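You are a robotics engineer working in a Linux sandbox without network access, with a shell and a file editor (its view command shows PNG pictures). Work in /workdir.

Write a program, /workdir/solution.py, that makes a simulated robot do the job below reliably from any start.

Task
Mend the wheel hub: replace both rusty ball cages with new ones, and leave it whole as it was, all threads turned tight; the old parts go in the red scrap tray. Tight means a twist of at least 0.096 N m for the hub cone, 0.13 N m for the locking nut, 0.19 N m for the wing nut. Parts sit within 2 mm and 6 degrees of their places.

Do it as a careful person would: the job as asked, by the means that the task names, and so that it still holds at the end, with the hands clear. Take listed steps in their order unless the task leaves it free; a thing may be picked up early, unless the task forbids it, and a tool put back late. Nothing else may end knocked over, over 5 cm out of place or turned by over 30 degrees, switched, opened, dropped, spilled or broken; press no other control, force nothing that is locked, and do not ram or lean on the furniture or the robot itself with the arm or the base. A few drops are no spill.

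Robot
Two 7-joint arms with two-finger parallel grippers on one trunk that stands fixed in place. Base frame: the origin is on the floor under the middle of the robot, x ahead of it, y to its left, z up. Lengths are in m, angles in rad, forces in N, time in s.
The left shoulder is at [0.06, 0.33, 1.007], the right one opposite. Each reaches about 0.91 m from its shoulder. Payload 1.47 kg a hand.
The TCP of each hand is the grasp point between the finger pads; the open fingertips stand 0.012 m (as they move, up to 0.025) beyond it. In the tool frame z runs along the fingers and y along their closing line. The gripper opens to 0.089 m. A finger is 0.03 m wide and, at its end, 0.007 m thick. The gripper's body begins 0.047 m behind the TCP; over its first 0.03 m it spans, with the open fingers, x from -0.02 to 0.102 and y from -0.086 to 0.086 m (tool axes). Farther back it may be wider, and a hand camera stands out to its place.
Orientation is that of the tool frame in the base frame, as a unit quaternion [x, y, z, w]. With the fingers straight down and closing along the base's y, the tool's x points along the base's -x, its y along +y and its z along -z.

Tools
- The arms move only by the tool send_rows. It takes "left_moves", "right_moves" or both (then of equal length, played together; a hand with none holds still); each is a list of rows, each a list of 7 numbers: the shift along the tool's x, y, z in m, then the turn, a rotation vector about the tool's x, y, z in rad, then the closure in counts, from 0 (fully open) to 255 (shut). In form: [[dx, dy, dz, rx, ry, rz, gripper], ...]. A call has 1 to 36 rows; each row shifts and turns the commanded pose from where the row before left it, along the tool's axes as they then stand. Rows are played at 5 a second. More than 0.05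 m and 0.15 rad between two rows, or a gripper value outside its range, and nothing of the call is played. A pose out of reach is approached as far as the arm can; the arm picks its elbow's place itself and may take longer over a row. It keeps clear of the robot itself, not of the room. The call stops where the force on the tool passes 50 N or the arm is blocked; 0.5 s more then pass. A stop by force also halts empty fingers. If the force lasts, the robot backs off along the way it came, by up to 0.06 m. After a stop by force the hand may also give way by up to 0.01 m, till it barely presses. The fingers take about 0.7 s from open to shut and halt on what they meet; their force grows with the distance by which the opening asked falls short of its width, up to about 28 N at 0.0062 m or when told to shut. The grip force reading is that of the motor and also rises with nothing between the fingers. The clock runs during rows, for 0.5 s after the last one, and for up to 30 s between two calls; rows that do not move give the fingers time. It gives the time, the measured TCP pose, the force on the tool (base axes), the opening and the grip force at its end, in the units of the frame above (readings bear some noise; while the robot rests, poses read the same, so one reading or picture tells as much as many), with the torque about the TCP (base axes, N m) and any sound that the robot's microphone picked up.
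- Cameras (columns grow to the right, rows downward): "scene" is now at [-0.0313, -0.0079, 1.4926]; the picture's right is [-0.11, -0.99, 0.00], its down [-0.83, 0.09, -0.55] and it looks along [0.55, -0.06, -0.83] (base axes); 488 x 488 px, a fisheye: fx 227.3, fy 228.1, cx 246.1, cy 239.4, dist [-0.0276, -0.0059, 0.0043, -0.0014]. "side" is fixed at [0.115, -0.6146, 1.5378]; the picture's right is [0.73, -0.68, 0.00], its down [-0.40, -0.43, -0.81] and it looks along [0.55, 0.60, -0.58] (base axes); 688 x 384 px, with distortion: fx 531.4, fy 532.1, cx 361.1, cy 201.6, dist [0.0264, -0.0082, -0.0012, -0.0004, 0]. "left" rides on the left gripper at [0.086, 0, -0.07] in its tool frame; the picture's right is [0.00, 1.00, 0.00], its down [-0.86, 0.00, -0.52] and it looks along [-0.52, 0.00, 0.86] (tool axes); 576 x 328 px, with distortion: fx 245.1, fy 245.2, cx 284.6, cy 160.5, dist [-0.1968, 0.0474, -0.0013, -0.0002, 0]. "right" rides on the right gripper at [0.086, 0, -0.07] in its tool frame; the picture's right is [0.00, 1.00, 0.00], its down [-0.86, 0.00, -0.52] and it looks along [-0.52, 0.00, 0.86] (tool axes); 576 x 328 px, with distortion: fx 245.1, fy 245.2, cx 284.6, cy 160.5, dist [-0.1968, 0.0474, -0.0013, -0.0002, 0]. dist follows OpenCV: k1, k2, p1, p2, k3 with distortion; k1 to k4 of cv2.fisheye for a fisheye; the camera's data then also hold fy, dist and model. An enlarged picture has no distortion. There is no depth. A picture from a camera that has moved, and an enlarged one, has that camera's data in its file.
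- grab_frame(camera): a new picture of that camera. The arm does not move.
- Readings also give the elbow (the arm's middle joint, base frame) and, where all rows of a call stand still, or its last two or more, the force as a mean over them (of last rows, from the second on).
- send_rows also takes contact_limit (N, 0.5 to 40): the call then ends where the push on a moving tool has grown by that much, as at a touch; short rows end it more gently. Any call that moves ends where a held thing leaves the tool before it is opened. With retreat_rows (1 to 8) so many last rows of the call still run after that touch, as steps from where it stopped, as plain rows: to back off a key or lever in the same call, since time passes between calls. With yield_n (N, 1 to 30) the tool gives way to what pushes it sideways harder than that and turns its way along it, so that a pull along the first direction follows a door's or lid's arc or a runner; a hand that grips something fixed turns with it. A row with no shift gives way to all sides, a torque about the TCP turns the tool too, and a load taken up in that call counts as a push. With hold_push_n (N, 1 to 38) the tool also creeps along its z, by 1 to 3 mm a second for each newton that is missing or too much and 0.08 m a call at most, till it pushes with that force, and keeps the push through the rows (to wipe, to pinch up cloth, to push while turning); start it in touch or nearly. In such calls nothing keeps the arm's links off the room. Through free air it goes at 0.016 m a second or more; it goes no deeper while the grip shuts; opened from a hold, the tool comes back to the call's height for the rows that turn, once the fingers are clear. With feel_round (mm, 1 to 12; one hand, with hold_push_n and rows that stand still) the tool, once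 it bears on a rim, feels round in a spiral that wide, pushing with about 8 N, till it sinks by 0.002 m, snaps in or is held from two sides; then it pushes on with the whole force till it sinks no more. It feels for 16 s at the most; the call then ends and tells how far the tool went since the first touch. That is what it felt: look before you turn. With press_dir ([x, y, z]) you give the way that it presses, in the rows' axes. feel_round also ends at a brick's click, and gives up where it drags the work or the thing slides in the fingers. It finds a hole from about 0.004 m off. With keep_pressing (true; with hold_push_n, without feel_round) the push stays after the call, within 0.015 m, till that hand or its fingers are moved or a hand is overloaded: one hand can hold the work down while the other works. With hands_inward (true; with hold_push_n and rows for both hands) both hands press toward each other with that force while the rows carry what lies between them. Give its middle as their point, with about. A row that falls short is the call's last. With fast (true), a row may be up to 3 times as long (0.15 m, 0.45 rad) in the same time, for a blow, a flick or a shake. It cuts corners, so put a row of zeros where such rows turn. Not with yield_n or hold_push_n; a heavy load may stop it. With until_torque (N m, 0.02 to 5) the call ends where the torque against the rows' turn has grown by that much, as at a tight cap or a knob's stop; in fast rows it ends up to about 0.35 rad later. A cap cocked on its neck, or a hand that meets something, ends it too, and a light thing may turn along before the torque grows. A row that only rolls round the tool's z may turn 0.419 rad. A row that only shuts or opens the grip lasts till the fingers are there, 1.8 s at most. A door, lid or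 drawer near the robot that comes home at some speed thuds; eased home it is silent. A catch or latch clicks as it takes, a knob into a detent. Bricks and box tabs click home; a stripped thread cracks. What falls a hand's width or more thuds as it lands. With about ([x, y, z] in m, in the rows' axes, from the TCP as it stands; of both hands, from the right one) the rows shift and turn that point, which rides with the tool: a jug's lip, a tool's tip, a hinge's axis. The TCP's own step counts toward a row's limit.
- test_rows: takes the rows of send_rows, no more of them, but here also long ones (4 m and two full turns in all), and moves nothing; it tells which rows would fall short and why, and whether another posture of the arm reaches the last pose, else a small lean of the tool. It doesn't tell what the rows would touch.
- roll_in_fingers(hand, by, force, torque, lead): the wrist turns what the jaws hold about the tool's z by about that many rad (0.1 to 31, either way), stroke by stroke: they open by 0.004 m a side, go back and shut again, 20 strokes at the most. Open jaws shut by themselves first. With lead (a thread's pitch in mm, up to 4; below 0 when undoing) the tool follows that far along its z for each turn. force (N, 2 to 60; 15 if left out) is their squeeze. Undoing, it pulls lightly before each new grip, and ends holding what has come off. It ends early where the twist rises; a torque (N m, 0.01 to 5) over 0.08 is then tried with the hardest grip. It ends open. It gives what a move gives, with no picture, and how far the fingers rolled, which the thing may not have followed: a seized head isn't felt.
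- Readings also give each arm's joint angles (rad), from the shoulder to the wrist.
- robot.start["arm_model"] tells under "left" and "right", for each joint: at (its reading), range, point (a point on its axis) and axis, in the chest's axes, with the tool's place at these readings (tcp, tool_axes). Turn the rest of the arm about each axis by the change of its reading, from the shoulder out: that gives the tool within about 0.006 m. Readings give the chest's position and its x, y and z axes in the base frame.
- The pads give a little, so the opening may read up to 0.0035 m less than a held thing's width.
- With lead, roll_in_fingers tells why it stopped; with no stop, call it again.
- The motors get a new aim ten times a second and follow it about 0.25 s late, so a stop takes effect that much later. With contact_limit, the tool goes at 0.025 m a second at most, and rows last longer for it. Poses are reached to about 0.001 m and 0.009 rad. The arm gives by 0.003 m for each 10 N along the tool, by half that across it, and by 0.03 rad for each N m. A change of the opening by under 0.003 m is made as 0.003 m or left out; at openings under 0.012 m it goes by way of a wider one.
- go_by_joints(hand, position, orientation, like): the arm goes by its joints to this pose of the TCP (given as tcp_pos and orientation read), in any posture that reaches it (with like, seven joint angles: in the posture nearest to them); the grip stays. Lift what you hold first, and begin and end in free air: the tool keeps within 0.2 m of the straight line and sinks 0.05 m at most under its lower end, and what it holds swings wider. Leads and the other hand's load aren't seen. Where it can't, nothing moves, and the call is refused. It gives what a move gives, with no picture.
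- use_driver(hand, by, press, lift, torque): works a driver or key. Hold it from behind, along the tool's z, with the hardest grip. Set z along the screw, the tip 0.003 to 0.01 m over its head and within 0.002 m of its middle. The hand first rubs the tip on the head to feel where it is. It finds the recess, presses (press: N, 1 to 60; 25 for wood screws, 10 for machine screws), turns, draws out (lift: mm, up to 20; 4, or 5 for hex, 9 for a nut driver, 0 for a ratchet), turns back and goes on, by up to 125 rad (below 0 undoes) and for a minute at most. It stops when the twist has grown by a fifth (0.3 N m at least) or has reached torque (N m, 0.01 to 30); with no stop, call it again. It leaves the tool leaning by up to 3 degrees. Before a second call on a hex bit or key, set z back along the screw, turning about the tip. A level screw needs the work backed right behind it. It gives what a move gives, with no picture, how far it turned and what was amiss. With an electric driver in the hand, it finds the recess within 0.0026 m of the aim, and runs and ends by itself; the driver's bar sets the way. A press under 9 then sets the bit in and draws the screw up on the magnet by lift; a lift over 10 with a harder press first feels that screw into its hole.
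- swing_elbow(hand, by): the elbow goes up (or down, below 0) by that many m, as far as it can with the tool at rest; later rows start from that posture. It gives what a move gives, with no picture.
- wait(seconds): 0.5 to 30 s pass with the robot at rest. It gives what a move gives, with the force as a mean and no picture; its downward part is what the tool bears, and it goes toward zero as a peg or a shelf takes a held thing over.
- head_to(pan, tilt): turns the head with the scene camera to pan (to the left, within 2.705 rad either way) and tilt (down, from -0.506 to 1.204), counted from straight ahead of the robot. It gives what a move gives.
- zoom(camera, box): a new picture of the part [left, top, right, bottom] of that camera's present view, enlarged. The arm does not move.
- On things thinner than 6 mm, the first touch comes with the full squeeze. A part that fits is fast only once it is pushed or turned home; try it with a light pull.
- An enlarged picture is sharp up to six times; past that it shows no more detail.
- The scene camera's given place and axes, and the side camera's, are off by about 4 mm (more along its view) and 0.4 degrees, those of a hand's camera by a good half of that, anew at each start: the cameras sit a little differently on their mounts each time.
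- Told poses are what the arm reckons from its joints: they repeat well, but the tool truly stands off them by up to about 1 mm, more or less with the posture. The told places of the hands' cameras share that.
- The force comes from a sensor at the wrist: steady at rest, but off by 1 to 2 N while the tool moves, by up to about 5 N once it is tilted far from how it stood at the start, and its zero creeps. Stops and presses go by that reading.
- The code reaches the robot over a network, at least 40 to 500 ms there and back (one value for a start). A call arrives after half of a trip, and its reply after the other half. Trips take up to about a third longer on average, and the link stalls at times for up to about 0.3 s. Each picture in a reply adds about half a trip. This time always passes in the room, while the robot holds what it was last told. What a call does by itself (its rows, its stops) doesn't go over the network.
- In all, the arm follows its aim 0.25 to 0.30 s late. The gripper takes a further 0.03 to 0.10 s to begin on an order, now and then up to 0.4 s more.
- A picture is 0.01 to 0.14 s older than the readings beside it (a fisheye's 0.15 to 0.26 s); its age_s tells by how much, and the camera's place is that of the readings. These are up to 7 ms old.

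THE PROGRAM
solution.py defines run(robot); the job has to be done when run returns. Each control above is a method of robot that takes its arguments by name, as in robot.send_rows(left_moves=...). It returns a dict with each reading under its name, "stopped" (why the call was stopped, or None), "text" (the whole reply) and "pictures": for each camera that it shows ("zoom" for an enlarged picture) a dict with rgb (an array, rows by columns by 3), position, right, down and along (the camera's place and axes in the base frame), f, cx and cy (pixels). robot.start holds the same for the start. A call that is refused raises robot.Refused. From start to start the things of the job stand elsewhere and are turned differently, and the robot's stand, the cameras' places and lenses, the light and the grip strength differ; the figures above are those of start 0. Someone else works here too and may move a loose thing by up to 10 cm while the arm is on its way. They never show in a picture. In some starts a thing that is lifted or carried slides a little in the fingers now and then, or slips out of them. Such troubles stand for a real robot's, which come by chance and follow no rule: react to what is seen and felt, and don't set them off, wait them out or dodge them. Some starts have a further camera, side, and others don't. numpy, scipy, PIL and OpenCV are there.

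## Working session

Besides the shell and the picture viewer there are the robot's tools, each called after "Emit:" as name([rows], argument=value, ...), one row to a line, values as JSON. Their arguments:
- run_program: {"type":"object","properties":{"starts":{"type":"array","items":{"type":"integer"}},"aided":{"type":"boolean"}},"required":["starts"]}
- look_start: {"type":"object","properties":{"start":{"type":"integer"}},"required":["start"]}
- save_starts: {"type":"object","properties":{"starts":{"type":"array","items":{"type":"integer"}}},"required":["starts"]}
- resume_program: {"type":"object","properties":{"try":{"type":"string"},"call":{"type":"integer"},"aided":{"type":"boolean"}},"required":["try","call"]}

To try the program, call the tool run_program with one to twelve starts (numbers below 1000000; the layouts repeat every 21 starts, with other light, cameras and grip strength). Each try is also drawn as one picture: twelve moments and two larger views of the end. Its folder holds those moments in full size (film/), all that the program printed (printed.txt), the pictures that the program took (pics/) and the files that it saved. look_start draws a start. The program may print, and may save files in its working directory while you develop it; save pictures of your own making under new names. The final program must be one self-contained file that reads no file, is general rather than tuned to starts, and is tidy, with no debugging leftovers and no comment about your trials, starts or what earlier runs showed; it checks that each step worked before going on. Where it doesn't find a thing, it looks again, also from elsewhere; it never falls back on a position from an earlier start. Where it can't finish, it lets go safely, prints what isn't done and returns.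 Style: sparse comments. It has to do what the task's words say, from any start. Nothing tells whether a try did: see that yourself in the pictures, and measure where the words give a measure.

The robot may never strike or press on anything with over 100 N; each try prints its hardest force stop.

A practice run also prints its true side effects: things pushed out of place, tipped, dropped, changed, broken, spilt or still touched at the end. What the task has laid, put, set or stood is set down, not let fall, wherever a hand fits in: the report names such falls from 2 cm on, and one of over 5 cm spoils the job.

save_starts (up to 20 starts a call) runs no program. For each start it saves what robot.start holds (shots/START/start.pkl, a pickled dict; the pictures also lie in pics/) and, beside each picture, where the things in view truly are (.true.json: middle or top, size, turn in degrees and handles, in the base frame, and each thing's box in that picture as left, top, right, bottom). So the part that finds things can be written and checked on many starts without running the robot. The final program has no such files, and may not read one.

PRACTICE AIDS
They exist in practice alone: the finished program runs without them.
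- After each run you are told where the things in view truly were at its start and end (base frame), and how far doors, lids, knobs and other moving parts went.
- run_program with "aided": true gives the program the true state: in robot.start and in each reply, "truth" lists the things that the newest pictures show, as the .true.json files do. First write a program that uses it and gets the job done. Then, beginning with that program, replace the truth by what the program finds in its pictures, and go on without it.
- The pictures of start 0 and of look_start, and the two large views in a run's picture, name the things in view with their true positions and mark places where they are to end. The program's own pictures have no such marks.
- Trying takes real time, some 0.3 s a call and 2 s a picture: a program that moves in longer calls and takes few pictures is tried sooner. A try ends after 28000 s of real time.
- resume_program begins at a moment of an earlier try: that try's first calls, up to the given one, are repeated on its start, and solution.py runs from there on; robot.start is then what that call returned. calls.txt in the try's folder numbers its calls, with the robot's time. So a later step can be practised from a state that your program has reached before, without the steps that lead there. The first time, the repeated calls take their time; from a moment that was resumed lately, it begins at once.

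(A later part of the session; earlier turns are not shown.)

Emit:
run_program(starts=[42,43,44,45,46,47,48,49,50,51,52,53], aided=true)

```text
start 42: the program ran to its end; ended at 1008 s after 399 calls; force stops 0; side effects: none; picture: runs/028_start42/film.png
truly, at the start (base frame, m): new ball cage middle [0.545, 0.0, 0.774], turned -90.0 degrees; hub shell middle [0.65, 0.15, 0.85], turned -90.0 degrees; new ball cage middle [0.545, -0.06, 0.774], turned -90.0 degrees; dust shield middle [0.65, 0.15, 0.898], turned -90.0 degrees; locking nut middle [0.65, 0.15, 0.909], turned -90.0 degrees; wing nut middle [0.65, 0.15, 0.925], turned -90.0 degrees; red scrap tray top [0.653, -0.016, 0.763], turned -19.0 degrees
truly, at the end (base frame, m): new ball cage middle [0.65, 0.15, 0.886], turned -93.0 degrees; hub shell middle [0.65, 0.15, 0.85], turned -93.0 degrees; new ball cage middle [0.65, 0.15, 0.814], turned -91.0 degrees; dust shield middle [0.65, 0.15, 0.898], turned -97.0 degrees; hub cone middle [0.65, 0.15, 0.894], turned -5.0 degrees; locking nut middle [0.65, 0.15, 0.909], turned 115.0 degrees; wing nut middle [0.65, 0.15, 0.925], turned 68.0 degrees; rusty ball cage middle [0.634, -0.01, 0.766], turned -117.0 degrees; rusty ball cage middle [0.676, -0.024, 0.766], turned -103.0 degrees; red scrap tray top [0.653, -0.016, 0.763], turned -19.0 degrees; hub board middle [0.61, 0.15, 0.767], turned -90.0 degrees; axle jig middle [0.65, 0.15, 0.848], turned -90.0 degrees; spare pedal middle [0.53, -0.555, 0.761], turned -4.0 degrees; red scrap tray middle [0.653, -0.016, 0.771], turned -19.0 degrees
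truly, parts that move: pliers handle turns from -6 (shut) to 32 (open) degrees: -0 at the start, -0 to -0 on the way, -0 at the end; fourth length of chain turns from -100 (shut) to 100 (open) degrees: 0 at the start, 0 to 0 on the way, 0 at the end; fifth length of chain turns from -100 (shut) to 100 (open) degrees: -0 at the start, -0 to -0 on the way, -0 at the end; third length of chain turns from -100 (shut) to 100 (open) degrees: -0 at the start, -0 to -0 on the way, -0 at the end; sixth length of chain turns from -100 (shut) to 100 (open) degrees: -0 at the start, -0 to -0 on the way, -0 at the end; derailleur cage turns from 0 (shut) to 70 (open) degrees: -0 at the start, -0 to -0 on the way, -0 at the end; second length of chain turns from -100 (shut) to 100 (open) degrees: -0 at the start, -0 to -0 on the way, -0 at the end
The hub is mended.
 166 ** SLIDE wing nut [-1.  -0.1 -2.5] tilt 0 w 0.0184 at [-115.3 59.0 19.5]
 706 ** SLIDE locking nut [ 0.   0.2 -2.4] tilt 0 w 0.0168 at [-0.6 -0.5 205.4]
 817 ** MOVED wing nut [-113.7 59.3 11.6] [-104.7 112.3 11.6] 176.0 0 hand [-115.0 58.6 30.7]
 820 ** MOVED wing nut [-104.7 112.3 11.6] [-102.7 125.3 11.6] 176.0 0 hand [-115.0 58.9 -0.5]
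 822 < grip wing nut False place [-115.0 58.9 0.0] undone 6.46 err [-0.6 -0.7] true [('[-102.7 125.3 11.6]', 176.0, 0)]
 826 > search wing nut
turns ['-0.01', '-0.01', '-0.02'] calls 399 pics 36 dy -1.4 0.5 q7 -2.92 2.69 time 1008 real 1757

start 43: the program ran to its end; ended at 273 s after 133 calls; force stops 0; side effects: none; picture: runs/028_start43/film.png
truly, at the start (base frame, m): new ball cage middle [0.545, 0.1, 0.774], turned -90.0 degrees; hub shell middle [0.65, 0.25, 0.85], turned -90.0 degrees; new ball cage middle [0.545, 0.04, 0.774], turned -90.0 degrees; dust shield middle [0.65, 0.25, 0.898], turned -90.0 degrees; locking nut middle [0.65, 0.25, 0.909], turned -90.0 degrees; wing nut middle [0.65, 0.25, 0.925], turned -90.0 degrees; red scrap tray top [0.642, 0.066, 0.763], turned 98.0 degrees; hub board middle [0.61, 0.25, 0.767], turned -90.0 degrees; axle jig middle [0.65, 0.25, 0.848], turned -90.0 degrees; red scrap tray middle [0.642, 0.066, 0.771], turned 98.0 degrees
truly, at the end (base frame, m): new ball cage middle [0.545, 0.1, 0.774], turned -90.0 degrees; hub shell middle [0.649, 0.249, 0.85], turned -91.0 degrees; new ball cage middle [0.545, 0.04, 0.774], turned -90.0 degrees; dust shield middle [0.649, 0.249, 0.898], turned -89.0 degrees; locking nut middle [0.649, 0.249, 0.915], turned -117.0 degrees; wing nut middle [0.534, 0.31, 0.77], turned 179.0 degrees; rusty ball cage middle [0.649, 0.249, 0.886], turned -91.0 degrees; red scrap tray top [0.642, 0.066, 0.763], turned 98.0 degrees; hub board middle [0.61, 0.25, 0.767], turned -90.0 degrees; axle jig middle [0.649, 0.249, 0.848], turned -91.0 degrees; spare pedal middle [0.53, -0.456, 0.761], turned -4.0 degrees; spare pedal platform middle [0.526,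 -0.511, 0.761], turned to 0.0 degrees (shut 0.0, open 360.0)
truly, parts that move: spare pedal platform turns from 0 (shut) to 360 (open) degrees: 0 at the start, 0 to 0 on the way, 0 at the end; pliers handle turns from -6 (shut) to 32 (open) degrees: -0 at the start, -0 to -0 on the way, -0 at the end; derailleur cage turns from 0 (shut) to 70 (open) degrees: -0 at the start, -0 to -0 on the way, -0 at the end; second length of chain turns from -100 (shut) to 100 (open) degrees: -0 at the start, -0 to -0 on the way, -0 at the end; third length of chain turns from -100 (shut) to 100 (open) degrees: -0 at the start, -0 to -0 on the way, -0 at the end; fourth length of chain turns from -100 (shut) to 100 (open) degrees: 0 at the start, 0 to 0 on the way, 0 at the end; eighth length of chain turns from -100 (shut) to 100 (open) degrees: 0 at the start, 0 to 0 on the way, 0 at the end; sixth length of chain turns from -100 (shut) to 100 (open) degrees: -0 at the start, -0 to -0 on the way, -0 at the end
Stopped: the locking nut is not to be seen. Not done: take off the locking nut, take off the dust shield, take off the hub cone, take off the upper rusty cage, take off the hub shell, take off the lower rusty cage, fit the new lower cage, fit the hub shell, fit the new upper cage, fit the hub cone, fit the dust shield, fit the locking nut, fit the wing nut.
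  14 ** MOVED axle jig [-10.4 -3.3 121.7] [-12.4 -2.3 123.7] -91.0 1 hand [2.1 -8.1 207.5]
  16 ** MOVED axle jig [-12.4 -2.3 123.7] [-11.4 -4.3 121.7] -91.0 0 hand [2.8 -11.8 206.3]
 169 < take locking nut False place None undone 0.00 err None true [('[-0.2 0.6 160.4]', -117.0, 0)]
 169 > follow_jig 
 179 < take locking nut False place None undone 0.00 err None true [('[-0.2 0.6 160.4]', -117.0, 0)]
 179 > search locking nut
turns [] calls 133 pics 36 dy -0.4 0.2 q7 -2.82 2.02 time 272 real 361

start 44: the program ran to its end; ended at 901 s after 396 calls; force stops 0; side effects: none; picture: runs/028_start44/film.png
truly, at the start (base frame, m): new ball cage middle [0.545, -0.1, 0.774], turned -90.0 degrees; hub shell middle [0.65, 0.05, 0.85], turned -90.0 degrees; new ball cage middle [0.545, -0.16, 0.774], turned -90.0 degrees; dust shield middle [0.65, 0.05, 0.898], turned -90.0 degrees; locking nut middle [0.65, 0.05, 0.909], turned -90.0 degrees; wing nut middle [0.65, 0.05, 0.925], turned -90.0 degrees; red scrap tray top [0.665, -0.18, 0.763], turned -90.0 degrees; hub board middle [0.61, 0.05, 0.767], turned -90.0 degrees
truly, at the end (base frame, m): new ball cage middle [0.65, 0.05, 0.886], turned -83.0 degrees; hub shell middle [0.65, 0.05, 0.85], turned -90.0 degrees; new ball cage middle [0.65, 0.05, 0.814], turned -90.0 degrees; dust shield middle [0.65, 0.05, 0.898], turned -95.0 degrees; hub cone middle [0.65, 0.05, 0.894], turned -12.0 degrees; locking nut middle [0.65, 0.05, 0.909], turned 101.0 degrees; wing nut middle [0.65, 0.05, 0.925], turned 66.0 degrees; rusty ball cage middle [0.661, -0.159, 0.766], turned -114.0 degrees; rusty ball cage middle [0.662, -0.205, 0.766], turned -117.0 degrees; red scrap tray top [0.665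, -0.18, 0.763], turned -90.0 degrees; hub board middle [0.61, 0.05, 0.767], turned -90.0 degrees; axle jig middle [0.65, 0.05, 0.848], turned -90.0 degrees
truly, parts that move: pliers handle turns from -6 (shut) to 32 (open) degrees: -0 at the start, -0 to -0 on the way, -0 at the end; fourth length of chain turns from -100 (shut) to 100 (open) degrees: 0 at the start, 0 to 0 on the way, 0 at the end; fifth length of chain turns from -100 (shut) to 100 (open) degrees: -0 at the start, -0 to -0 on the way, -0 at the end; third length of chain turns from -100 (shut) to 100 (open) degrees: -0 at the start, -0 to -0 on the way, -0 at the end; sixth length of chain turns from -100 (shut) to 100 (open) degrees: -0 at the start, -0 to -0 on the way, -0 at the end; second length of chain turns from -100 (shut) to 100 (open) degrees: -0 at the start, -0 to -0 on the way, -0 at the end; seventh length of chain turns from -100 (shut) to 100 (open) degrees: 0 at the start, 0 to 0 on the way, 0 at the end; derailleur cage turns from 0 (shut) to 70 (open) degrees: -0 at the start, -0 to -0 on the way, -0 at the end
The hub is mended.
 351 < grip upper rusty cage False place None undone 0.00 err None true [('[-0.2 -1.5 128.1]', -100.0, 0)]
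 352 < take upper rusty cage False place None undone 0.00 err None true [('[-0.2 -1.5 128.1]', -101.0, 0)]
 352 > follow_jig 
turns ['-0.01', '-0.03', '-0.01'] calls 396 pics 34 dy -1.5 0.4 q7 -2.83 2.70 time 901 real 1530

start 45: the program ran to its end; ended at 946 s after 388 calls; force stops 0; side effects: none; picture: runs/028_start45/film.png
truly, at the start (base frame, m): new ball cage middle [0.545, 0.05, 0.774], turned -90.0 degrees; hub shell middle [0.65, 0.2, 0.85], turned -90.0 degrees; new ball cage middle [0.545, -0.01, 0.774], turned -90.0 degrees; dust shield middle [0.65, 0.2, 0.898], turned -90.0 degrees; locking nut middle [0.65, 0.2, 0.909], turned -90.0 degrees; wing nut middle [0.65, 0.2, 0.925], turned -90.0 degrees; red scrap tray top [0.646, 0.003, 0.763], turned -65.0 degrees
truly, at the end (base frame, m): new ball cage middle [0.65, 0.2, 0.886], turned -88.0 degrees; hub shell middle [0.651, 0.2, 0.85], turned -90.0 degrees; new ball cage middle [0.65, 0.2, 0.814], turned -90.0 degrees; dust shield middle [0.65, 0.2, 0.898], turned -93.0 degrees; hub cone middle [0.65, 0.2, 0.894], turned 1.0 degrees; locking nut middle [0.65, 0.2, 0.909], turned 112.0 degrees; wing nut middle [0.65, 0.2, 0.925], turned 71.0 degrees; rusty ball cage middle [0.635, 0.021, 0.766], turned -113.0 degrees; rusty ball cage middle [0.655, -0.02, 0.766], turned -107.0 degrees; red scrap tray top [0.646, 0.003, 0.763], turned -65.0 degrees; hub board middle [0.61, 0.2, 0.767], turned -90.0 degrees; axle jig middle [0.65, 0.2, 0.848], turned -90.0 degrees; spare pedal middle [0.53, -0.506, 0.761], turned -4.0 degrees; spare pedal platform middle [0.526, -0.561, 0.761], turned to 0.0 degrees (shut 0.0, open 360.0)
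truly, parts that move: spare pedal platform turns from 0 (shut) to 360 (open) degrees: 0 at the start, 0 to 0 on the way, 0 at the end; pliers handle turns from -6 (shut) to 32 (open) degrees: -0 at the start, -0 to -0 on the way, -0 at the end; fourth length of chain turns from -100 (shut) to 100 (open) degrees: 0 at the start, 0 to 0 on the way, 0 at the end; fifth length of chain turns from -100 (shut) to 100 (open) degrees: -0 at the start, -0 to -0 on the way, -0 at the end; third length of chain turns from -100 (shut) to 100 (open) degrees: -0 at the start, -0 to -0 on the way, -0 at the end; sixth length of chain turns from -100 (shut) to 100 (open) degrees: -0 at the start, -0 to -0 on the way, -0 at the end; derailleur cage turns from 0 (shut) to 70 (open) degrees: -0 at the start, -0 to -0 on the way, -0 at the end; second length of chain turns from -100 (shut) to 100 (open) degrees: -0 at the start, -0 to -0 on the way, -0 at the end
The hub is mended.
 502 ** SLIPPED in pick hub shell [-35.5 280.2 30.7]
 502 > search hub shell
turns ['-0.01', '-0.04', '-0.03'] calls 388 pics 36 dy -1.4 0.6 q7 -3.07 2.52 time 946 real 1641

start 46: the program ran to its end; ended at 922 s after 393 calls; force stops 0; side effects: none; picture: runs/028_start46/film.png
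truly, at the start (base frame, m): new ball cage middle [0.545, 0.0, 0.774], turned -90.0 degrees; hub shell middle [0.65, 0.15, 0.85], turned -90.0 degrees; new ball cage middle [0.545, -0.06, 0.774], turned -90.0 degrees; dust shield middle [0.65, 0.15, 0.898], turned -90.0 degrees; locking nut middle [0.65, 0.15, 0.909], turned -90.0 degrees; wing nut middle [0.65, 0.15, 0.925], turned -90.0 degrees; rusty ball cage middle [0.65, 0.15, 0.886], turned -90.0 degrees; red scrap tray top [0.643, -0.076, 0.763], turned 77.0 degrees; red scrap tray middle [0.643, -0.076, 0.771], turned 77.0 degrees
truly, at the end (base frame, m): new ball cage middle [0.65, 0.15, 0.886], turned -94.0 degrees; hub shell middle [0.651, 0.15, 0.85], turned -94.0 degrees; new ball cage middle [0.651, 0.15, 0.814], turned -94.0 degrees; dust shield middle [0.65, 0.15, 0.898], turned -95.0 degrees; hub cone middle [0.65, 0.15, 0.894], turned -3.0 degrees; locking nut middle [0.65, 0.15, 0.909], turned 107.0 degrees; wing nut middle [0.65, 0.15, 0.925], turned 79.0 degrees; rusty ball cage middle [0.649, -0.057, 0.766], turned -121.0 degrees; rusty ball cage middle [0.639, -0.101, 0.766], turned -110.0 degrees; red scrap tray top [0.643, -0.076, 0.763], turned 77.0 degrees; hub board middle [0.61, 0.15, 0.767], turned -90.0 degrees; axle jig middle [0.65, 0.15, 0.848], turned -90.0 degrees; spare pedal middle [0.53, -0.556, 0.761], turned -4.0 degrees
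truly, parts that move: pliers handle turns from -6 (shut) to 32 (open) degrees: -0 at the start, -0 to -0 on the way, -0 at the end; fourth length of chain turns from -100 (shut) to 100 (open) degrees: 0 at the start, 0 to 0 on the way, 0 at the end; fifth length of chain turns from -100 (shut) to 100 (open) degrees: -0 at the start, -0 to -0 on the way, -0 at the end; third length of chain turns from -100 (shut) to 100 (open) degrees: -0 at the start, -0 to -0 on the way, -0 at the end; sixth length of chain turns from -100 (shut) to 100 (open) degrees: -0 at the start, -0 to -0 on the way, -0 at the end; second length of chain turns from -100 (shut) to 100 (open) degrees: -0 at the start, -0 to -0 on the way, -0 at the end; seventh length of chain turns from -100 (shut) to 100 (open) degrees: 0 at the start, 0 to 0 on the way, 0 at the end; derailleur cage turns from 0 (shut) to 70 (open) degrees: -0 at the start, -0 to -0 on the way, -0 at the end
The hub is mended.
 779 ** SLIDE wing nut [-0.3 -0.2 -2.4] tilt 0 w 0.0185 at [0.2 0.3 205.2]
turns ['-0.01', '-0.04', '0.01'] calls 393 pics 33 dy -1.4 0.5 q7 -2.94 2.66 time 922 real 1600

start 47: the program ran to its end; ended at 838 s after 389 calls; force stops 0; side effects: none; picture: runs/028_start47/film.png
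truly, at the start (base frame, m): new ball cage middle [0.495, -0.05, 0.774], turned -90.0 degrees; hub shell middle [0.6, 0.1, 0.85], turned -90.0 degrees; new ball cage middle [0.495, -0.11, 0.774], turned -90.0 degrees; dust shield middle [0.6, 0.1, 0.898], turned -90.0 degrees; locking nut middle [0.6, 0.1, 0.909], turned -90.0 degrees; wing nut middle [0.6, 0.1, 0.925], turned -90.0 degrees; red scrap tray top [0.615, -0.13, 0.763], turned -90.0 degrees; hub board middle [0.56, 0.1, 0.767], turned -90.0 degrees; axle jig middle [0.6, 0.1, 0.848], turned -90.0 degrees; red scrap tray middle [0.615, -0.13, 0.771], turned -90.0 degrees
truly, at the end (base frame, m): new ball cage middle [0.6, 0.1, 0.886], turned -91.0 degrees; hub shell middle [0.601, 0.099, 0.85], turned -90.0 degrees; new ball cage middle [0.6, 0.1, 0.814], turned -91.0 degrees; dust shield middle [0.6, 0.099, 0.898], turned -93.0 degrees; locking nut middle [0.6, 0.1, 0.909], turned 102.0 degrees; wing nut middle [0.6, 0.1, 0.925], turned 67.0 degrees; rusty ball cage middle [0.616, -0.11, 0.766], turned -119.0 degrees; rusty ball cage middle [0.617, -0.154, 0.766], turned -110.0 degrees; red scrap tray top [0.615, -0.13, 0.763], turned -90.0 degrees; hub board middle [0.56, 0.1, 0.767], turned -90.0 degrees; axle jig middle [0.6, 0.1, 0.848], turned -90.0 degrees; spare pedal middle [0.479, -0.606, 0.761], turned -4.0 degrees
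truly, parts that move: pliers handle turns from -6 (shut) to 32 (open) degrees: -0 at the start, -0 to -0 on the way, -0 at the end; fourth length of chain turns from -100 (shut) to 100 (open) degrees: 0 at the start, 0 to 0 on the way, 0 at the end; fifth length of chain turns from -100 (shut) to 100 (open) degrees: -0 at the start, -0 to -0 on the way, -0 at the end; third length of chain turns from -100 (shut) to 100 (open) degrees: -0 at the start, -0 to -0 on the way, -0 at the end; sixth length of chain turns from -100 (shut) to 100 (open) degrees: -0 at the start, -0 to -0 on the way, -0 at the end; second length of chain turns from -100 (shut) to 100 (open) degrees: -0 at the start, -0 to -0 on the way, -0 at the end; seventh length of chain turns from -100 (shut) to 100 (open) degrees: 0 at the start, 0 to 0 on the way, 0 at the end; derailleur cage turns from 0 (shut) to 70 (open) degrees: -0 at the start, -0 to -0 on the way, -0 at the end
The hub is mended.

turns ['-0.02', '-0.03', '-0.01'] calls 389 pics 33 dy -1.6 0.6 q7 -3.01 2.67 time 838 real 1432

start 48: the program ran to its end; ended at 964 s after 397 calls; force stops 0; side effects: none; picture: runs/028_start48/film.png
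truly, at the start (base frame, m): new ball cage middle [0.595, 0.0, 0.774], turned -90.0 degrees; hub shell middle [0.7, 0.15, 0.85], turned -90.0 degrees; new ball cage middle [0.595, -0.06, 0.774], turned -90.0 degrees; dust shield middle [0.7, 0.15, 0.898], turned -90.0 degrees; locking nut middle [0.7, 0.15, 0.909], turned -90.0 degrees; wing nut middle [0.7, 0.15, 0.925], turned -90.0 degrees; red scrap tray top [0.715, -0.08, 0.763], turned -90.0 degrees
truly, at the end (base frame, m): new ball cage middle [0.7, 0.15, 0.886], turned -92.0 degrees; hub shell middle [0.7, 0.15, 0.85], turned -90.0 degrees; new ball cage middle [0.7, 0.15, 0.814], turned -90.0 degrees; dust shield middle [0.7, 0.15, 0.898], turned -95.0 degrees; hub cone middle [0.7, 0.15, 0.894], turned -5.0 degrees; locking nut middle [0.7, 0.15, 0.909], turned 109.0 degrees; wing nut middle [0.7, 0.15, 0.925], turned 74.0 degrees; rusty ball cage middle [0.717, -0.058, 0.766], turned -122.0 degrees; rusty ball cage middle [0.718, -0.104, 0.766], turned -108.0 degrees; red scrap tray top [0.715, -0.08, 0.763], turned -90.0 degrees; hub board middle [0.66, 0.15, 0.767], turned -90.0 degrees; axle jig middle [0.7, 0.15, 0.848], turned -90.0 degrees
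truly, parts that move: pliers handle turns from -6 (shut) to 32 (open) degrees: -0 at the start, -0 to -0 on the way, -0 at the end; fourth length of chain turns from -100 (shut) to 100 (open) degrees: 0 at the start, 0 to 0 on the way, 0 at the end; fifth length of chain turns from -100 (shut) to 100 (open) degrees: -0 at the start, -0 to -0 on the way, -0 at the end; third length of chain turns from -100 (shut) to 100 (open) degrees: -0 at the start, -0 to -0 on the way, -0 at the end; seventh length of chain turns from -100 (shut) to 100 (open) degrees: 0 at the start, 0 to 0 on the way, 0 at the end; second length of chain turns from -100 (shut) to 100 (open) degrees: -0 at the start, -0 to -0 on the way, -0 at the end; derailleur cage turns from 0 (shut) to 70 (open) degrees: -0 at the start, -0 to -0 on the way, -0 at the end
The hub is mended.

turns ['-0.02', '-0.03', '-0.01'] calls 397 pics 33 dy -1.2 0.4 q7 -2.81 2.72 time 964 real 1679

start 49: the program ran to its end; ended at 920 s after 387 calls; force stops 0; side effects: none; picture: runs/028_start49/film.png
truly, at the start (base frame, m): new ball cage middle [0.545, 0.0, 0.774], turned -90.0 degrees; hub shell middle [0.65, 0.15, 0.85], turned -90.0 degrees; new ball cage middle [0.545, -0.06, 0.774], turned -90.0 degrees; dust shield middle [0.65, 0.15, 0.898], turned -90.0 degrees; locking nut middle [0.65, 0.15, 0.909], turned -90.0 degrees; wing nut middle [0.65, 0.15, 0.925], turned -90.0 degrees; rusty ball cage middle [0.65, 0.15, 0.886], turned -90.0 degrees; red scrap tray top [0.665, -0.08, 0.763], turned -90.0 degrees
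truly, at the end (base frame, m): new ball cage middle [0.65, 0.15, 0.886], turned -92.0 degrees; hub shell middle [0.651, 0.149, 0.85], turned -90.0 degrees; new ball cage middle [0.65, 0.15, 0.814], turned -92.0 degrees; dust shield middle [0.65, 0.15, 0.898], turned -96.0 degrees; hub cone middle [0.65, 0.15, 0.894], turned -5.0 degrees; locking nut middle [0.65, 0.15, 0.909], turned 111.0 degrees; wing nut middle [0.65, 0.15, 0.925], turned 72.0 degrees; rusty ball cage middle [0.668, -0.058, 0.766], turned -118.0 degrees; rusty ball cage middle [0.669, -0.104, 0.766], turned -108.0 degrees; red scrap tray top [0.665, -0.08, 0.763], turned -90.0 degrees; hub board middle [0.61, 0.15, 0.767], turned -90.0 degrees; axle jig middle [0.65, 0.15, 0.848], turned -90.0 degrees; spare pedal middle [0.53, -0.556, 0.761], turned -4.0 degrees
truly, parts that move: pliers handle turns from -6 (shut) to 32 (open) degrees: -0 at the start, -0 to -0 on the way, -0 at the end; fourth length of chain turns from -100 (shut) to 100 (open) degrees: 0 at the start, 0 to 0 on the way, 0 at the end; fifth length of chain turns from -100 (shut) to 100 (open) degrees: -0 at the start, -0 to -0 on the way, -0 at the end; third length of chain turns from -100 (shut) to 100 (open) degrees: -0 at the start, -0 to -0 on the way, -0 at the end; sixth length of chain turns from -100 (shut) to 100 (open) degrees: -0 at the start, -0 to -0 on the way, -0 at the end; second length of chain turns from -100 (shut) to 100 (open) degrees: -0 at the start, -0 to -0 on the way, -0 at the end; seventh length of chain turns from -100 (shut) to 100 (open) degrees: 0 at the start, 0 to 0 on the way, 0 at the end; derailleur cage turns from 0 (shut) to 70 (open) degrees: -0 at the start, -0 to -0 on the way,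 -0 at the end
The hub is mended.

turns ['-0.01', '-0.03', '-0.01'] calls 387 pics 33 dy -1.5 0.5 q7 -2.98 2.63 time 920 real 1588

start 50: the program ran to its end; ended at 1002 s after 393 calls; force stops 0; side effects: none; picture: runs/028_start50/film.png
truly, at the start (base frame, m): new ball cage middle [0.545, 0.05, 0.774], turned -90.0 degrees; hub shell middle [0.65, 0.2, 0.85], turned -90.0 degrees; new ball cage middle [0.545, -0.01, 0.774], turned -90.0 degrees; dust shield middle [0.65, 0.2, 0.898], turned -90.0 degrees; locking nut middle [0.65, 0.2, 0.909], turned -90.0 degrees; wing nut middle [0.65, 0.2, 0.925], turned -90.0 degrees; red scrap tray top [0.665, -0.03, 0.763], turned -90.0 degrees
truly, at the end (base frame, m): new ball cage middle [0.65, 0.2, 0.886], turned -89.0 degrees; hub shell middle [0.651, 0.199, 0.85], turned -89.0 degrees; new ball cage middle [0.651, 0.2, 0.814], turned -89.0 degrees; dust shield middle [0.651, 0.2, 0.898], turned -96.0 degrees; hub cone middle [0.65, 0.2, 0.894], turned 0.0 degrees; locking nut middle [0.65, 0.2, 0.909], turned 108.0 degrees; wing nut middle [0.65, 0.2, 0.925], turned 77.0 degrees; rusty ball cage middle [0.665, -0.011, 0.766], turned -117.0 degrees; rusty ball cage middle [0.664, -0.057, 0.766], turned -109.0 degrees; red scrap tray top [0.665, -0.03, 0.763], turned -90.0 degrees; hub board middle [0.61, 0.2, 0.767], turned -90.0 degrees; axle jig middle [0.65, 0.2, 0.848], turned -90.0 degrees; spare pedal middle [0.53, -0.505, 0.761], turned -4.0 degrees; spare pedal platform middle [0.526, -0.561, 0.761], turned to 0.0 degrees (shut 0.0, open 360.0)
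truly, parts that move: spare pedal platform turns from 0 (shut) to 360 (open) degrees: 0 at the start, 0 to 0 on the way, 0 at the end; pliers handle turns from -6 (shut) to 32 (open) degrees: -0 at the start, -0 to -0 on the way, -0 at the end; fourth length of chain turns from -100 (shut) to 100 (open) degrees: 0 at the start, 0 to 0 on the way, 0 at the end; fifth length of chain turns from -100 (shut) to 100 (open) degrees: -0 at the start, -0 to -0 on the way, -0 at the end; third length of chain turns from -100 (shut) to 100 (open) degrees: -0 at the start, -0 to -0 on the way, -0 at the end; sixth length of chain turns from -100 (shut) to 100 (open) degrees: -0 at the start, -0 to -0 on the way, -0 at the end; derailleur cage turns from 0 (shut) to 70 (open) degrees: -0 at the start, -0 to -0 on the way, -0 at the end; second length of chain turns from -100 (shut) to 100 (open) degrees: -0 at the start, -0 to -0 on the way, -0 at the end
The hub is mended.
 587 ** SLIDE new upper cage [ 0.1 -0.6 -2.3] tilt 0 w 0.0248 at [0.4 -0.3 128.9]
turns ['-0.01', '-0.05', '-0.01'] calls 393 pics 33 dy -1.4 0.6 q7 -3.00 2.63 time 1002 real 1778

start 51: the program ran to its end; ended at 909 s after 396 calls; force stops 0; side effects: none; picture: runs/028_start51/film.png
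truly, at the start (base frame, m): new ball cage middle [0.545, -0.05, 0.774], turned -90.0 degrees; hub shell middle [0.65, 0.1, 0.85], turned -90.0 degrees; new ball cage middle [0.545, -0.11, 0.774], turned -90.0 degrees; dust shield middle [0.65, 0.1, 0.898], turned -90.0 degrees; locking nut middle [0.65, 0.1, 0.909], turned -90.0 degrees; wing nut middle [0.65, 0.1, 0.925], turned -90.0 degrees; red scrap tray top [0.665, -0.13, 0.763], turned -90.0 degrees
truly, at the end (base frame, m): new ball cage middle [0.65, 0.1, 0.886], turned -94.0 degrees; hub shell middle [0.649, 0.1, 0.85], turned -91.0 degrees; new ball cage middle [0.65, 0.1, 0.814], turned -90.0 degrees; dust shield middle [0.65, 0.1, 0.898], turned -94.0 degrees; hub cone middle [0.65, 0.1, 0.894], turned -7.0 degrees; locking nut middle [0.65, 0.1, 0.909], turned 106.0 degrees; wing nut middle [0.65, 0.1, 0.925], turned 68.0 degrees; rusty ball cage middle [0.661, -0.11, 0.766], turned -119.0 degrees; rusty ball cage middle [0.662, -0.156, 0.766], turned -109.0 degrees; red scrap tray top [0.665, -0.13, 0.763], turned -90.0 degrees; hub board middle [0.61, 0.1, 0.767], turned -90.0 degrees; axle jig middle [0.65, 0.1, 0.848], turned -90.0 degrees
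truly, parts that move: pliers handle turns from -6 (shut) to 32 (open) degrees: -0 at the start, -0 to -0 on the way, -0 at the end; fourth length of chain turns from -100 (shut) to 100 (open) degrees: 0 at the start, 0 to 0 on the way, 0 at the end; fifth length of chain turns from -100 (shut) to 100 (open) degrees: -0 at the start, -0 to -0 on the way, -0 at the end; third length of chain turns from -100 (shut) to 100 (open) degrees: -0 at the start, -0 to -0 on the way, -0 at the end; sixth length of chain turns from -100 (shut) to 100 (open) degrees: -0 at the start, -0 to -0 on the way, -0 at the end; second length of chain turns from -100 (shut) to 100 (open) degrees: -0 at the start, -0 to -0 on the way, -0 at the end; seventh length of chain turns from -100 (shut) to 100 (open) degrees: 0 at the start, 0 to 0 on the way, 0 at the end; derailleur cage turns from 0 (shut) to 70 (open) degrees: -0 at the start, -0 to -0 on the way, -0 at the end
The hub is mended.

turns ['-0.01', '-0.03', '-0.01'] calls 396 pics 33 dy -1.5 0.5 q7 -2.90 2.67 time 909 real 1560

start 52: the program ran to its end; ended at 877 s after 387 calls; force stops 0; side effects: none; picture: runs/028_start52/film.png
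truly, at the start (base frame, m): new ball cage middle [0.595, -0.05, 0.774], turned -90.0 degrees; hub shell middle [0.7, 0.1, 0.85], turned -90.0 degrees; new ball cage middle [0.595, -0.11, 0.774], turned -90.0 degrees; dust shield middle [0.7, 0.1, 0.898], turned -90.0 degrees; locking nut middle [0.7, 0.1, 0.909], turned -90.0 degrees; wing nut middle [0.7, 0.1, 0.925], turned -90.0 degrees; red scrap tray top [0.715, -0.13, 0.763], turned -90.0 degrees
truly, at the end (base frame, m): new ball cage middle [0.7, 0.1, 0.886], turned -92.0 degrees; hub shell middle [0.699, 0.099, 0.85], turned -90.0 degrees; new ball cage middle [0.7, 0.1, 0.814], turned -91.0 degrees; dust shield middle [0.7, 0.1, 0.898], turned -93.0 degrees; hub cone middle [0.7, 0.1, 0.894], turned -7.0 degrees; locking nut middle [0.7, 0.1, 0.909], turned 96.0 degrees; wing nut middle [0.7, 0.1, 0.925], turned 71.0 degrees; rusty ball cage middle [0.713, -0.11, 0.766], turned -119.0 degrees; rusty ball cage middle [0.714, -0.154, 0.766], turned -108.0 degrees; red scrap tray top [0.715, -0.13, 0.763], turned -90.0 degrees; hub board middle [0.66, 0.1, 0.767], turned -90.0 degrees; axle jig middle [0.7, 0.1, 0.848], turned -90.0 degrees
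truly, parts that move: pliers handle turns from -6 (shut) to 32 (open) degrees: -0 at the start, -0 to -0 on the way, -0 at the end; fourth length of chain turns from -100 (shut) to 100 (open) degrees: 0 at the start, 0 to 0 on the way, 0 at the end; fifth length of chain turns from -100 (shut) to 100 (open) degrees: -0 at the start, -0 to -0 on the way, -0 at the end; third length of chain turns from -100 (shut) to 100 (open) degrees: -0 at the start, -0 to -0 on the way, -0 at the end; sixth length of chain turns from -100 (shut) to 100 (open) degrees: -0 at the start, -0 to -0 on the way, -0 at the end; seventh length of chain turns from -100 (shut) to 100 (open) degrees: 0 at the start, 0 to 0 on the way, 0 at the end; second length of chain turns from -100 (shut) to 100 (open) degrees: -0 at the start, -0 to -0 on the way, -0 at the end; derailleur cage turns from 0 (shut) to 70 (open) degrees: -0 at the start, -0 to -0 on the way, -0 at the end
The hub is mended.

turns ['-0.01', '-0.06', '-0.01'] calls 387 pics 33 dy -0.9 0.7 q7 -2.74 2.77 time 877 real 1532

start 53: the program ran to its end; ended at 873 s after 397 calls; force stops 0; side effects: none; picture: runs/028_start53/film.png
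truly, at the start (base frame, m): new ball cage middle [0.495, -0.05, 0.774], turned -90.0 degrees; hub shell middle [0.6, 0.1, 0.85], turned -90.0 degrees; new ball cage middle [0.495, -0.11, 0.774], turned -90.0 degrees; dust shield middle [0.6, 0.1, 0.898], turned -90.0 degrees; locking nut middle [0.6, 0.1, 0.909], turned -90.0 degrees; wing nut middle [0.6, 0.1, 0.925], turned -90.0 degrees; rusty ball cage middle [0.6, 0.1, 0.886], turned -90.0 degrees; red scrap tray top [0.615, -0.13, 0.763], turned -90.0 degrees; hub board middle [0.56, 0.1, 0.767], turned -90.0 degrees; axle jig middle [0.6, 0.1, 0.848], turned -90.0 degrees; red scrap tray middle [0.615, -0.13, 0.771], turned -90.0 degrees
truly, at the end (base frame, m): new ball cage middle [0.6, 0.1, 0.886], turned -91.0 degrees; hub shell middle [0.601, 0.099, 0.85], turned -91.0 degrees; new ball cage middle [0.6, 0.1, 0.814], turned -92.0 degrees; dust shield middle [0.601, 0.1, 0.898], turned -95.0 degrees; locking nut middle [0.6, 0.1, 0.909], turned 99.0 degrees; wing nut middle [0.6, 0.1, 0.925], turned 68.0 degrees; rusty ball cage middle [0.614, -0.107, 0.766], turned -118.0 degrees; rusty ball cage middle [0.614, -0.152, 0.766], turned -110.0 degrees; red scrap tray top [0.615, -0.13, 0.763], turned -90.0 degrees; hub board middle [0.56, 0.1, 0.767], turned -90.0 degrees; axle jig middle [0.6, 0.1, 0.848], turned -90.0 degrees; spare pedal middle [0.479, -0.606, 0.761], turned -4.0 degrees
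truly, parts that move: pliers handle turns from -6 (shut) to 32 (open) degrees: -0 at the start, -0 to -0 on the way, -0 at the end; fourth length of chain turns from -100 (shut) to 100 (open) degrees: 0 at the start, 0 to 0 on the way, 0 at the end; fifth length of chain turns from -100 (shut) to 100 (open) degrees: -0 at the start, -0 to -0 on the way, -0 at the end; third length of chain turns from -100 (shut) to 100 (open) degrees: -0 at the start, -0 to -0 on the way, -0 at the end; sixth length of chain turns from -100 (shut) to 100 (open) degrees: -0 at the start, -0 to -0 on the way, -0 at the end; second length of chain turns from -100 (shut) to 100 (open) degrees: -0 at the start, -0 to -0 on the way, -0 at the end; derailleur cage turns from 0 (shut) to 70 (open) degrees: -0 at the start, -0 to -0 on the way, -0 at the end
The hub is mended.

turns ['-0.01', '-0.04', '-0.01'] calls 397 pics 33 dy -1.6 0.6 q7 -2.98 2.68 time 873 real 1529
```

```bash
cd /workdir && awk '$1<=30' runs/028_start43/log.txt | cut -c1-230 | head -40; echo ......; awk '$1>=46 && $1<=182' runs/028_start43/log.txt | cut -c1-190 | grep -v "match\|picture" | awk 'NR<=16 || NR>=75' | head -90
```

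```text
   0 === STEP 0 find the hub call 0 axle None None
   0 > find_hub wing nut
  10    by joints [0.5755, 0.455, 1.0512] [-0.656, 0.195, 0.473, 1.583, -0.093, 1.382, -2.48] [0.1561, 0.3741, 1.2851] None
  12      . 10  [0.3 -0.3 205.1] yaw 0.36 w88.8 F [0.0, -0.1, -0.1] Tz 0.0 q [-0.2  0.6  0.5  1.4 -0.3  1.3 -2.5] ez 1.23 
  12    picture 0 left
  14 ** MOVED axle jig [-10.4 -3.3 121.7] [-12.4 -2.3 123.7] -91.0 1 hand [2.1 -8.1 207.5]
  14      . 2  [2.1 -8.1 207.5] yaw 0.36 w0.0 F [7.7, -8.8, 0.2] Tz 0.11 q [-0.3  0.5  0.5  1.4 -0.3  1.2 -2.5] ez 1.24 
  16 ** MOVED axle jig [-12.4 -2.3 123.7] [-11.4 -4.3 121.7] -91.0 0 hand [2.8 -11.8 206.3]
  16      . 36 contact=2.5 [2.8 -11.8 206.3] yaw 0.36 w0.0 F [5.0, -5.2, -2.8] Tz 0.06 q [-0.3  0.5  0.5  1.4 -0.3  1.2 -2.5] ez 1.24 stopped in row 4 (left hand): the force on the tool changed by as much
  17      . 1  [-1.0 3.7 206.0] yaw 0.35 w0.0 F [-0.4, -0.2, -0.1] Tz 0.0 q [-0.3  0.5  0.5  1.4 -0.3  1.3 -2.5] ez 1.24 
  18      . 2  [0.5 -0.1 205.4] yaw 0.37 w88.8 F [0.2, -0.3, -0.2] Tz 0.0 q [-0.3  0.5  0.5  1.3 -0.3  1.3 -2.5] ez 1.24 
  18    picture 1 zoom
  18    match 0.57 [-6.9 -5.4 154.0] yaw 1.6
  21      . 5  [0.6 -0.0 204.9] yaw 1.94 w88.8 F [0.3, 0.1, -0.1] Tz 0.0 q [-0.1  0.5  0.3  1.4 -0.1  1.3 -1. ] ez 1.24 
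  21    picture 2 zoom
  21    match 0.63 [-12.9 -1.5 154.0] yaw 1.5
  23      . 5  [-0.4 -0.7 204.8] yaw 3.51 w88.8 F [0.0, 0.3, 0.5] Tz 0.0 q [ 0.1  0.5  0.   1.4 -0.   1.3  0.5] ez 1.24 
  23    picture 3 zoom
  23    match 0.43 [-14.1 -4.8 154.0] yaw 1.5
  25      . 5  [-0.3 0.4 205.1] yaw 5.09 w88.8 F [0.2, -0.2, -0.2] Tz 0.0 q [ 0.3  0.5 -0.2  1.4  0.1  1.3  2. ] ez 1.24 
  25    picture 4 zoom
  25    match 0.63 [-11.4 -9.3 154.0] yaw 1.5
  25 < find_hub wing nut  place None undone 0.00 err [ 3.6 -1.2] true [('[-0.0 1.0 170.4]', -91.0, 0)]
  25 === STEP 1 find the scrap tray call 15 axle [649. 248.] 0.754609008458943
  25 > find_tray 
  30      . 20  [-29.3 -153.6 204.2] yaw 0.12 w88.8 F [-0.1, 0.3, 0.3] Tz 0.0 q [-0.   0.5  0.6  1.3 -0.3  1.4 -2.4] ez 1.24 
  30    picture 5 left
  30 < find_tray   
  30 === STEP 2 find the new cages call 17 axle [649. 248.] 0.754609008458943
  30 > search new upper cage
......
  46      . 15  [-142.5 46.7 206.6] yaw 0.45 w88.8 F [-0.1, -0.4, 0.1] Tz 0.0 q [-0.4 -0.1  0.5  2.1  0.   1.1 -2.6] ez 1.30 
  46    share bare_wood 1.000
  46 < free_spot  [0.53402746 0.30802092 0.75460901] 
  46 > take wing nut
  46 > reach 
  49      . 11  [-0.1 0.6 205.0] yaw 1.50 w31.6 F [-0.1, -0.1, 0.1] Tz 0.01 q [-0.1  0.4  0.4  1.4 -0.2  1.3 -1.4] ez 1.25 
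  51      . 5 contact=4 [0.5 0.2 184.0] yaw 1.50 w31.6 F [0.1, 0.1, 0.1] Tz 0.01 q [-0.1  0.5  0.4  1.5 -0.2  1.3 -1.4] ez 1.25 
  54      . 10 contact=4 [-0.5 0.6 153.5] yaw 1.50 w31.6 F [0.0, -0.3, 0.4] Tz 0.0 q [-0.1  0.5  0.4  1.5 -0.2  1.2 -1.4] ez 1.24 
  54 < reach  True 
  55      . 3  [0.0 -0.2 154.6] yaw 1.50 w31.6 F [-0.3, 0.1, -0.1] Tz 0.0 q [-0.1  0.5  0.4  1.5 -0.2  1.2 -1.4] ez 1.24 
  55 > grip wing nut
  56      . 1  [0.3 -0.2 154.9] yaw 1.50 w19.3 F [0.8, 0.2, 0.5] Tz -0.01 q [-0.1  0.5  0.4  1.5 -0.2  1.2 -1.4] ez 1.24 
  56 < grip wing nut True place None undone 0.00 err [ 3.6 -1.2] true [('[-0.0 1.0 170.4]', -91.0, 0)]
  56 > unscrew wing nut
  58      . 3  [0.2 -0.4 154.4] yaw 1.65 w18.8 F [1.3, -0.7, 1.3] Tz -0.1 q [-0.1  0.5  0.3  1.5 -0.2  1.2 -1.3] ez 1.25 
  60      . 8  [0.1 -0.1 155.4] yaw 4.82 w18.8 F [0.2, -1.4, 1.3] Tz 0.0 q [ 0.3  0.5 -0.2  1.5  0.1  1.2  1.8] ez 1.25 
 139 < grip wing nut True place None undone 6.01 err [ 3.6 -1.2] true [('[-0.2 0.6 176.4]', -104.0, 0)]
 142      . 10  [-0.1 0.6 163.0] yaw 4.82 w18.8 F [-0.3, -0.1, 0.0] Tz 0.0 q [ 0.3  0.5 -0.2  1.5  0.1  1.2  1.8] ez 1.25 
 142 < unscrew wing nut  place None undone 6.51 err [ 3.6 -1.2] true [('[-0.2 0.6 179.4]', 76.0, 1)]
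 144    in hand wing nut [-0.2  0.4 16. ] tilt 1
 144      . 9 contact=10 [0.0 0.2 205.4] yaw 4.82 w18.8 F [-0.1, 0.1, -0.1] Tz 0.0 q [ 0.3  0.4 -0.2  1.4  0.1  1.3  1.8] ez 1.25 
 144 < take wing nut True place None undone 6.51 err [ 3.6 -1.2] true [('[-0.2 0.6 221.4]', 76.0, 1)]
 144 > set_down wing nut
 149      . 23  [-116.5 60.7 20.5] yaw 0.30 w18.8 F [-0.4, 0.0, 0.3] Tz 0.01 q [ 0.2  0.3 -0.1  2.2  0.   0.7 -2.8] ez 1.27 
 152      . 22 contact=3 [-115.7 60.6 3.8] yaw 0.30 w18.8 F [-0.6, 0.0, 0.1] Tz 0.01 q [ 0.2  0.3 -0.1  2.2  0.1  0.6 -2.8] ez 1.27 stopped in row 9 (left hand): the force on the tool change
 154      . 3  [-115.9 60.9 43.4] yaw 0.31 w31.6 F [-0.5, 0.0, 0.0] Tz -0.01 q [ 0.2  0.2 -0.1  2.2  0.   0.7 -2.8] ez 1.28 
 156      . 4  [-115.6 60.5 54.2] yaw 0.31 w49.6 F [-0.1, -0.3, 0.0] Tz 0.01 q [ 0.2  0.2 -0.1  2.2  0.   0.7 -2.8] ez 1.28 
 156 < set_down wing nut  place [-115.7 60.6 0.0] undone 6.51 err [ 3.9 -1.5] true [('[-115.2 61.6 15.4]', 179.0, 0)]
 156 < strip wing nut  place [-115.7 60.6 0.0] undone 6.51 err [ 3.9 -1.5] true [('[-115.2 61.6 15.4]', 179.0, 0)]
 156 === STEP 4 take off the locking nut call 76 axle [649.2 248.4] 0.754609008458943
 156 > strip locking nut
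 156 > free_spot 
 159      . 10  [-143.6 -10.2 205.5] yaw 0.33 w88.5 F [0.0, -0.1, 0.0] Tz 0.01 q [ 0.2 -0.1 -0.   2.1  0.   1.1 -2.6] ez 1.30 
 159    share bare_wood 1.000
 159 < free_spot  [0.53402746 0.24802092 0.75460901] 
 159 > take locking nut
 159 > reach 
 162      . 8  [-0.2 -0.0 204.4] yaw 1.05 w29.1 F [0.1, -0.2, -0.1] Tz 0.0 q [ 0.2  0.4 -0.1  1.4  0.   1.3 -2. ] ez 1.25 
 164      . 6 contact=4 [-0.3 0.3 175.2] yaw 1.05 w29.1 F [-0.5, 0.3, 0.0] Tz 0.0 q [ 0.2  0.4 -0.1  1.5  0.   1.2 -2. ] ez 1.25 
 167      . 10 contact=4 [0.0 -0.4 149.4] yaw 1.05 w29.1 F [-0.7, 0.0, 1.1] Tz 0.0 q [ 0.2  0.5 -0.1  1.5  0.   1.2 -2. ] ez 1.25 stopped in row 10 (left hand): the force on the tool changed
 167 < reach  False 
 169      . 3  [-0.3 -0.2 189.4] yaw 1.04 w29.1 F [-0.6, 0.0, -0.1] Tz 0.0 q [ 0.2  0.4 -0.1  1.5  0.   1.2 -2. ] ez 1.25 
 169 < take locking nut False place None undone 0.00 err None true [('[-0.2 0.6 160.4]', -117.0, 0)]
 169 > follow_jig 
 171      . 5  [0.0 0.2 205.0] yaw 0.36 w88.8 F [-0.6, 0.1, -0.2] Tz 0.0 q [ 0.1  0.4  0.   1.4 -0.   1.3 -2.6] ez 1.25 
 171 < follow_jig   
 171 > take locking nut
 171 > reach 
 173      . 3  [0.1 0.7 203.8] yaw 1.05 w30.0 F [-0.2, 0.2, 0.1] Tz 0.0 q [ 0.2  0.4 -0.   1.4  0.   1.3 -2. ] ez 1.25 
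 175      . 6 contact=4 [-0.0 -0.1 175.3] yaw 1.05 w30.0 F [-0.4, 0.2, 0.0] Tz 0.0 q [ 0.2  0.4 -0.   1.5  0.   1.2 -2. ] ez 1.25 
 178      . 10 contact=4 [0.7 -0.3 149.3] yaw 1.05 w30.0 F [-0.5, 0.4, 0.5] Tz 0.0 q [ 0.2  0.5 -0.   1.5  0.   1.1 -2. ] ez 1.25 stopped in row 10 (left hand): the force on the tool changed
 178 < reach  False 
 179      . 3  [0.2 0.2 188.6] yaw 1.05 w30.0 F [-0.1, -0.1, -0.2] Tz 0.0 q [ 0.2  0.4 -0.   1.5  0.   1.2 -2. ] ez 1.25 
 179 < take locking nut False place None undone 0.00 err None true [('[-0.2 0.6 160.4]', -117.0, 0)]
 179 > search locking nut
 182      . 9  [-28.5 -10.5 205.1] yaw 0.36 w88.8 F [-0.3, 0.0, 0.2] Tz 0.01 q [ 0.1  0.3  0.1  1.6 -0.   1.2 -2.6] ez 1.27 
```

```bash
cd /workdir && awk '$1>=335 && $1<=385' runs/028_start44/log.txt | cut -c1-200; cat runs/028_start43/calls.txt | head -12 | cut -c1-250
```

```text
 335      . 4  [-34.0 200.1 53.9] yaw 0.36 w49.1 F [-0.2, 0.9, -0.5] Tz -0.02 q [ 0.5  0.5 -0.5  1.8  0.3  0.9 -2.8] ez 1.24 
 335    picture 17 zoom
 335    match 0.93 [-36.3 198.6 0.0] yaw 0.4
 335 < set_down hub cone  place [-34.3 199.8 0.0] undone 3.20 err [-2.3 -0.4] true [('[-34.2 199.5 8.1]', 51.0, 0)]
 335 < strip hub cone  place [-34.3 199.8 0.0] undone 3.20 err [-2.3 -0.4] true [('[-34.2 199.5 8.1]', 51.0, 0)]
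 335 === STEP 7 take off the upper rusty cage call 148 axle [650.2  50.5] 0.7579003997469602
 335 > strip upper rusty cage
 335 > take upper rusty cage
 343      . 29  [-1.1 0.4 205.3] yaw 2.70 w29.2 F [-0.2, 0.2, 0.5] Tz -0.02 q [ 0.4  0.3  0.1  2.3  0.  -0.7 -0. ] ez 1.27 
 347      . 16 contact=4 [-0.1 -0.1 128.7] yaw 2.70 w29.2 F [-0.7, 0.3, 0.7] Tz 0.0 q [ 0.3  0.6  0.1  2.3  0.  -0.9 -0.1] ez 1.23 
 349      . 8 contact=2 [-0.2 -0.0 124.9] yaw 2.70 w29.2 F [-0.5, 0.4, 1.5] Tz -0.02 q [ 0.3  0.6  0.1  2.3  0.  -0.9 -0.1] ez 1.23 stopped in row 7 (left hand): the force on the tool changed by as mu
 349 > grip upper rusty cage
 351      . 1  [0.4 -0.7 128.8] yaw 2.70 w9.2 F [0.2, 0.0, 5.4] Tz -0.07 q [ 0.3  0.6  0.1  2.3  0.  -0.9 -0.1] ez 1.23 
 351 < grip upper rusty cage False place None undone 0.00 err None true [('[-0.2 -1.5 128.1]', -100.0, 0)]
 352      . 3  [-0.9 0.5 164.3] yaw 2.70 w38.9 F [-0.5, 0.5, 0.0] Tz -0.05 q [ 0.3  0.5  0.1  2.3  0.  -0.8 -0.1] ez 1.25 
 352 < take upper rusty cage False place None undone 0.00 err None true [('[-0.2 -1.5 128.1]', -101.0, 0)]
 352 > follow_jig 
 358      . 21  [-0.3 -0.4 205.3] yaw 0.06 w88.4 F [-0.6, 0.6, -0.3] Tz -0.02 q [ 0.3  0.7  0.3  1.  -0.2  1.5 -2.6] ez 1.20 
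 358    picture 18 left
 358 < follow_jig   
 358 > take upper rusty cage
 363      . 19  [-1.1 -0.4 205.6] yaw 2.70 w29.5 F [-0.5, 0.6, 0.2] Tz -0.06 q [ 0.3  0.3  0.2  2.3  0.1 -0.7 -0.1] ez 1.26 
 367      . 16 contact=4 [0.1 -0.5 128.7] yaw 2.70 w29.5 F [-0.6, 0.6, 0.4] Tz -0.04 q [ 0.3  0.6  0.2  2.3  0.  -0.9 -0.1] ez 1.23 
 368      . 3  [0.2 -0.4 129.4] yaw 2.70 w29.5 F [-0.7, 0.4, 0.4] Tz -0.02 q [ 0.3  0.6  0.2  2.3  0.  -0.9 -0.1] ez 1.23 
 370      . 8 contact=2 [0.3 -0.6 125.0] yaw 2.70 w29.5 F [-0.5, 0.5, 0.9] Tz -0.03 q [ 0.3  0.6  0.2  2.3  0.  -0.9 -0.1] ez 1.22 stopped in row 7 (left hand): the force on the tool changed by as muc
 370 > grip upper rusty cage
 372      . 1  [-0.2 0.1 125.6] yaw 2.70 w25.2 F [-0.7, 0.4, 3.1] Tz -0.04 q [ 0.3  0.6  0.2  2.3  0.  -0.9 -0.1] ez 1.22 
 372 < grip upper rusty cage True place None undone 0.00 err None true [('[-0.2 -0.5 128.1]', -101.0, 0)]
 376    in hand upper rusty cage [-1.1 -0.4  4.2] tilt 0
 376      . 17 contact=10 [-0.1 0.9 204.9] yaw 2.70 w25.2 F [-0.6, 0.6, -0.3] Tz -0.05 q [ 0.3  0.3  0.2  2.3  0.1 -0.7 -0.1] ez 1.26 
 376 < take upper rusty cage True place None undone 0.00 err None true [('[-1.2 0.5 209.1]', -101.0, 0)]
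 376 > scrap upper rusty cage
 379      . 13  [11.0 -254.1 39.5] yaw 2.42 w25.2 F [-0.8, 0.7, -0.5] Tz -0.02 q [ 0.7  1.   0.   1.4  0.3 -0.1 -0.3] ez 1.13 
 379    picture 19 left
 379    share red 1.000
 384      . 20 contact=3 [11.8 -254.1 7.5] yaw 2.42 w25.2 F [-0.2, 0.4, 0.9] Tz -0.01 q [ 0.7  1.1  0.   1.4  0.2 -0.2 -0.3] ez 1.11 stopped in row 20 (left hand): the force on the tool changed by as 
1 3.1 s send_rows
2 9.8 s go_by_joints
3 12.5 s send_rows
4 12.6 s grab_frame
5 14.5 s send_rows
6 15.9 s send_rows
7 16.8 s send_rows
8 18.5 s send_rows
9 18.7 s zoom
10 20.6 s send_rows
11 20.8 s zoom
12 22.7 s send_rows
```

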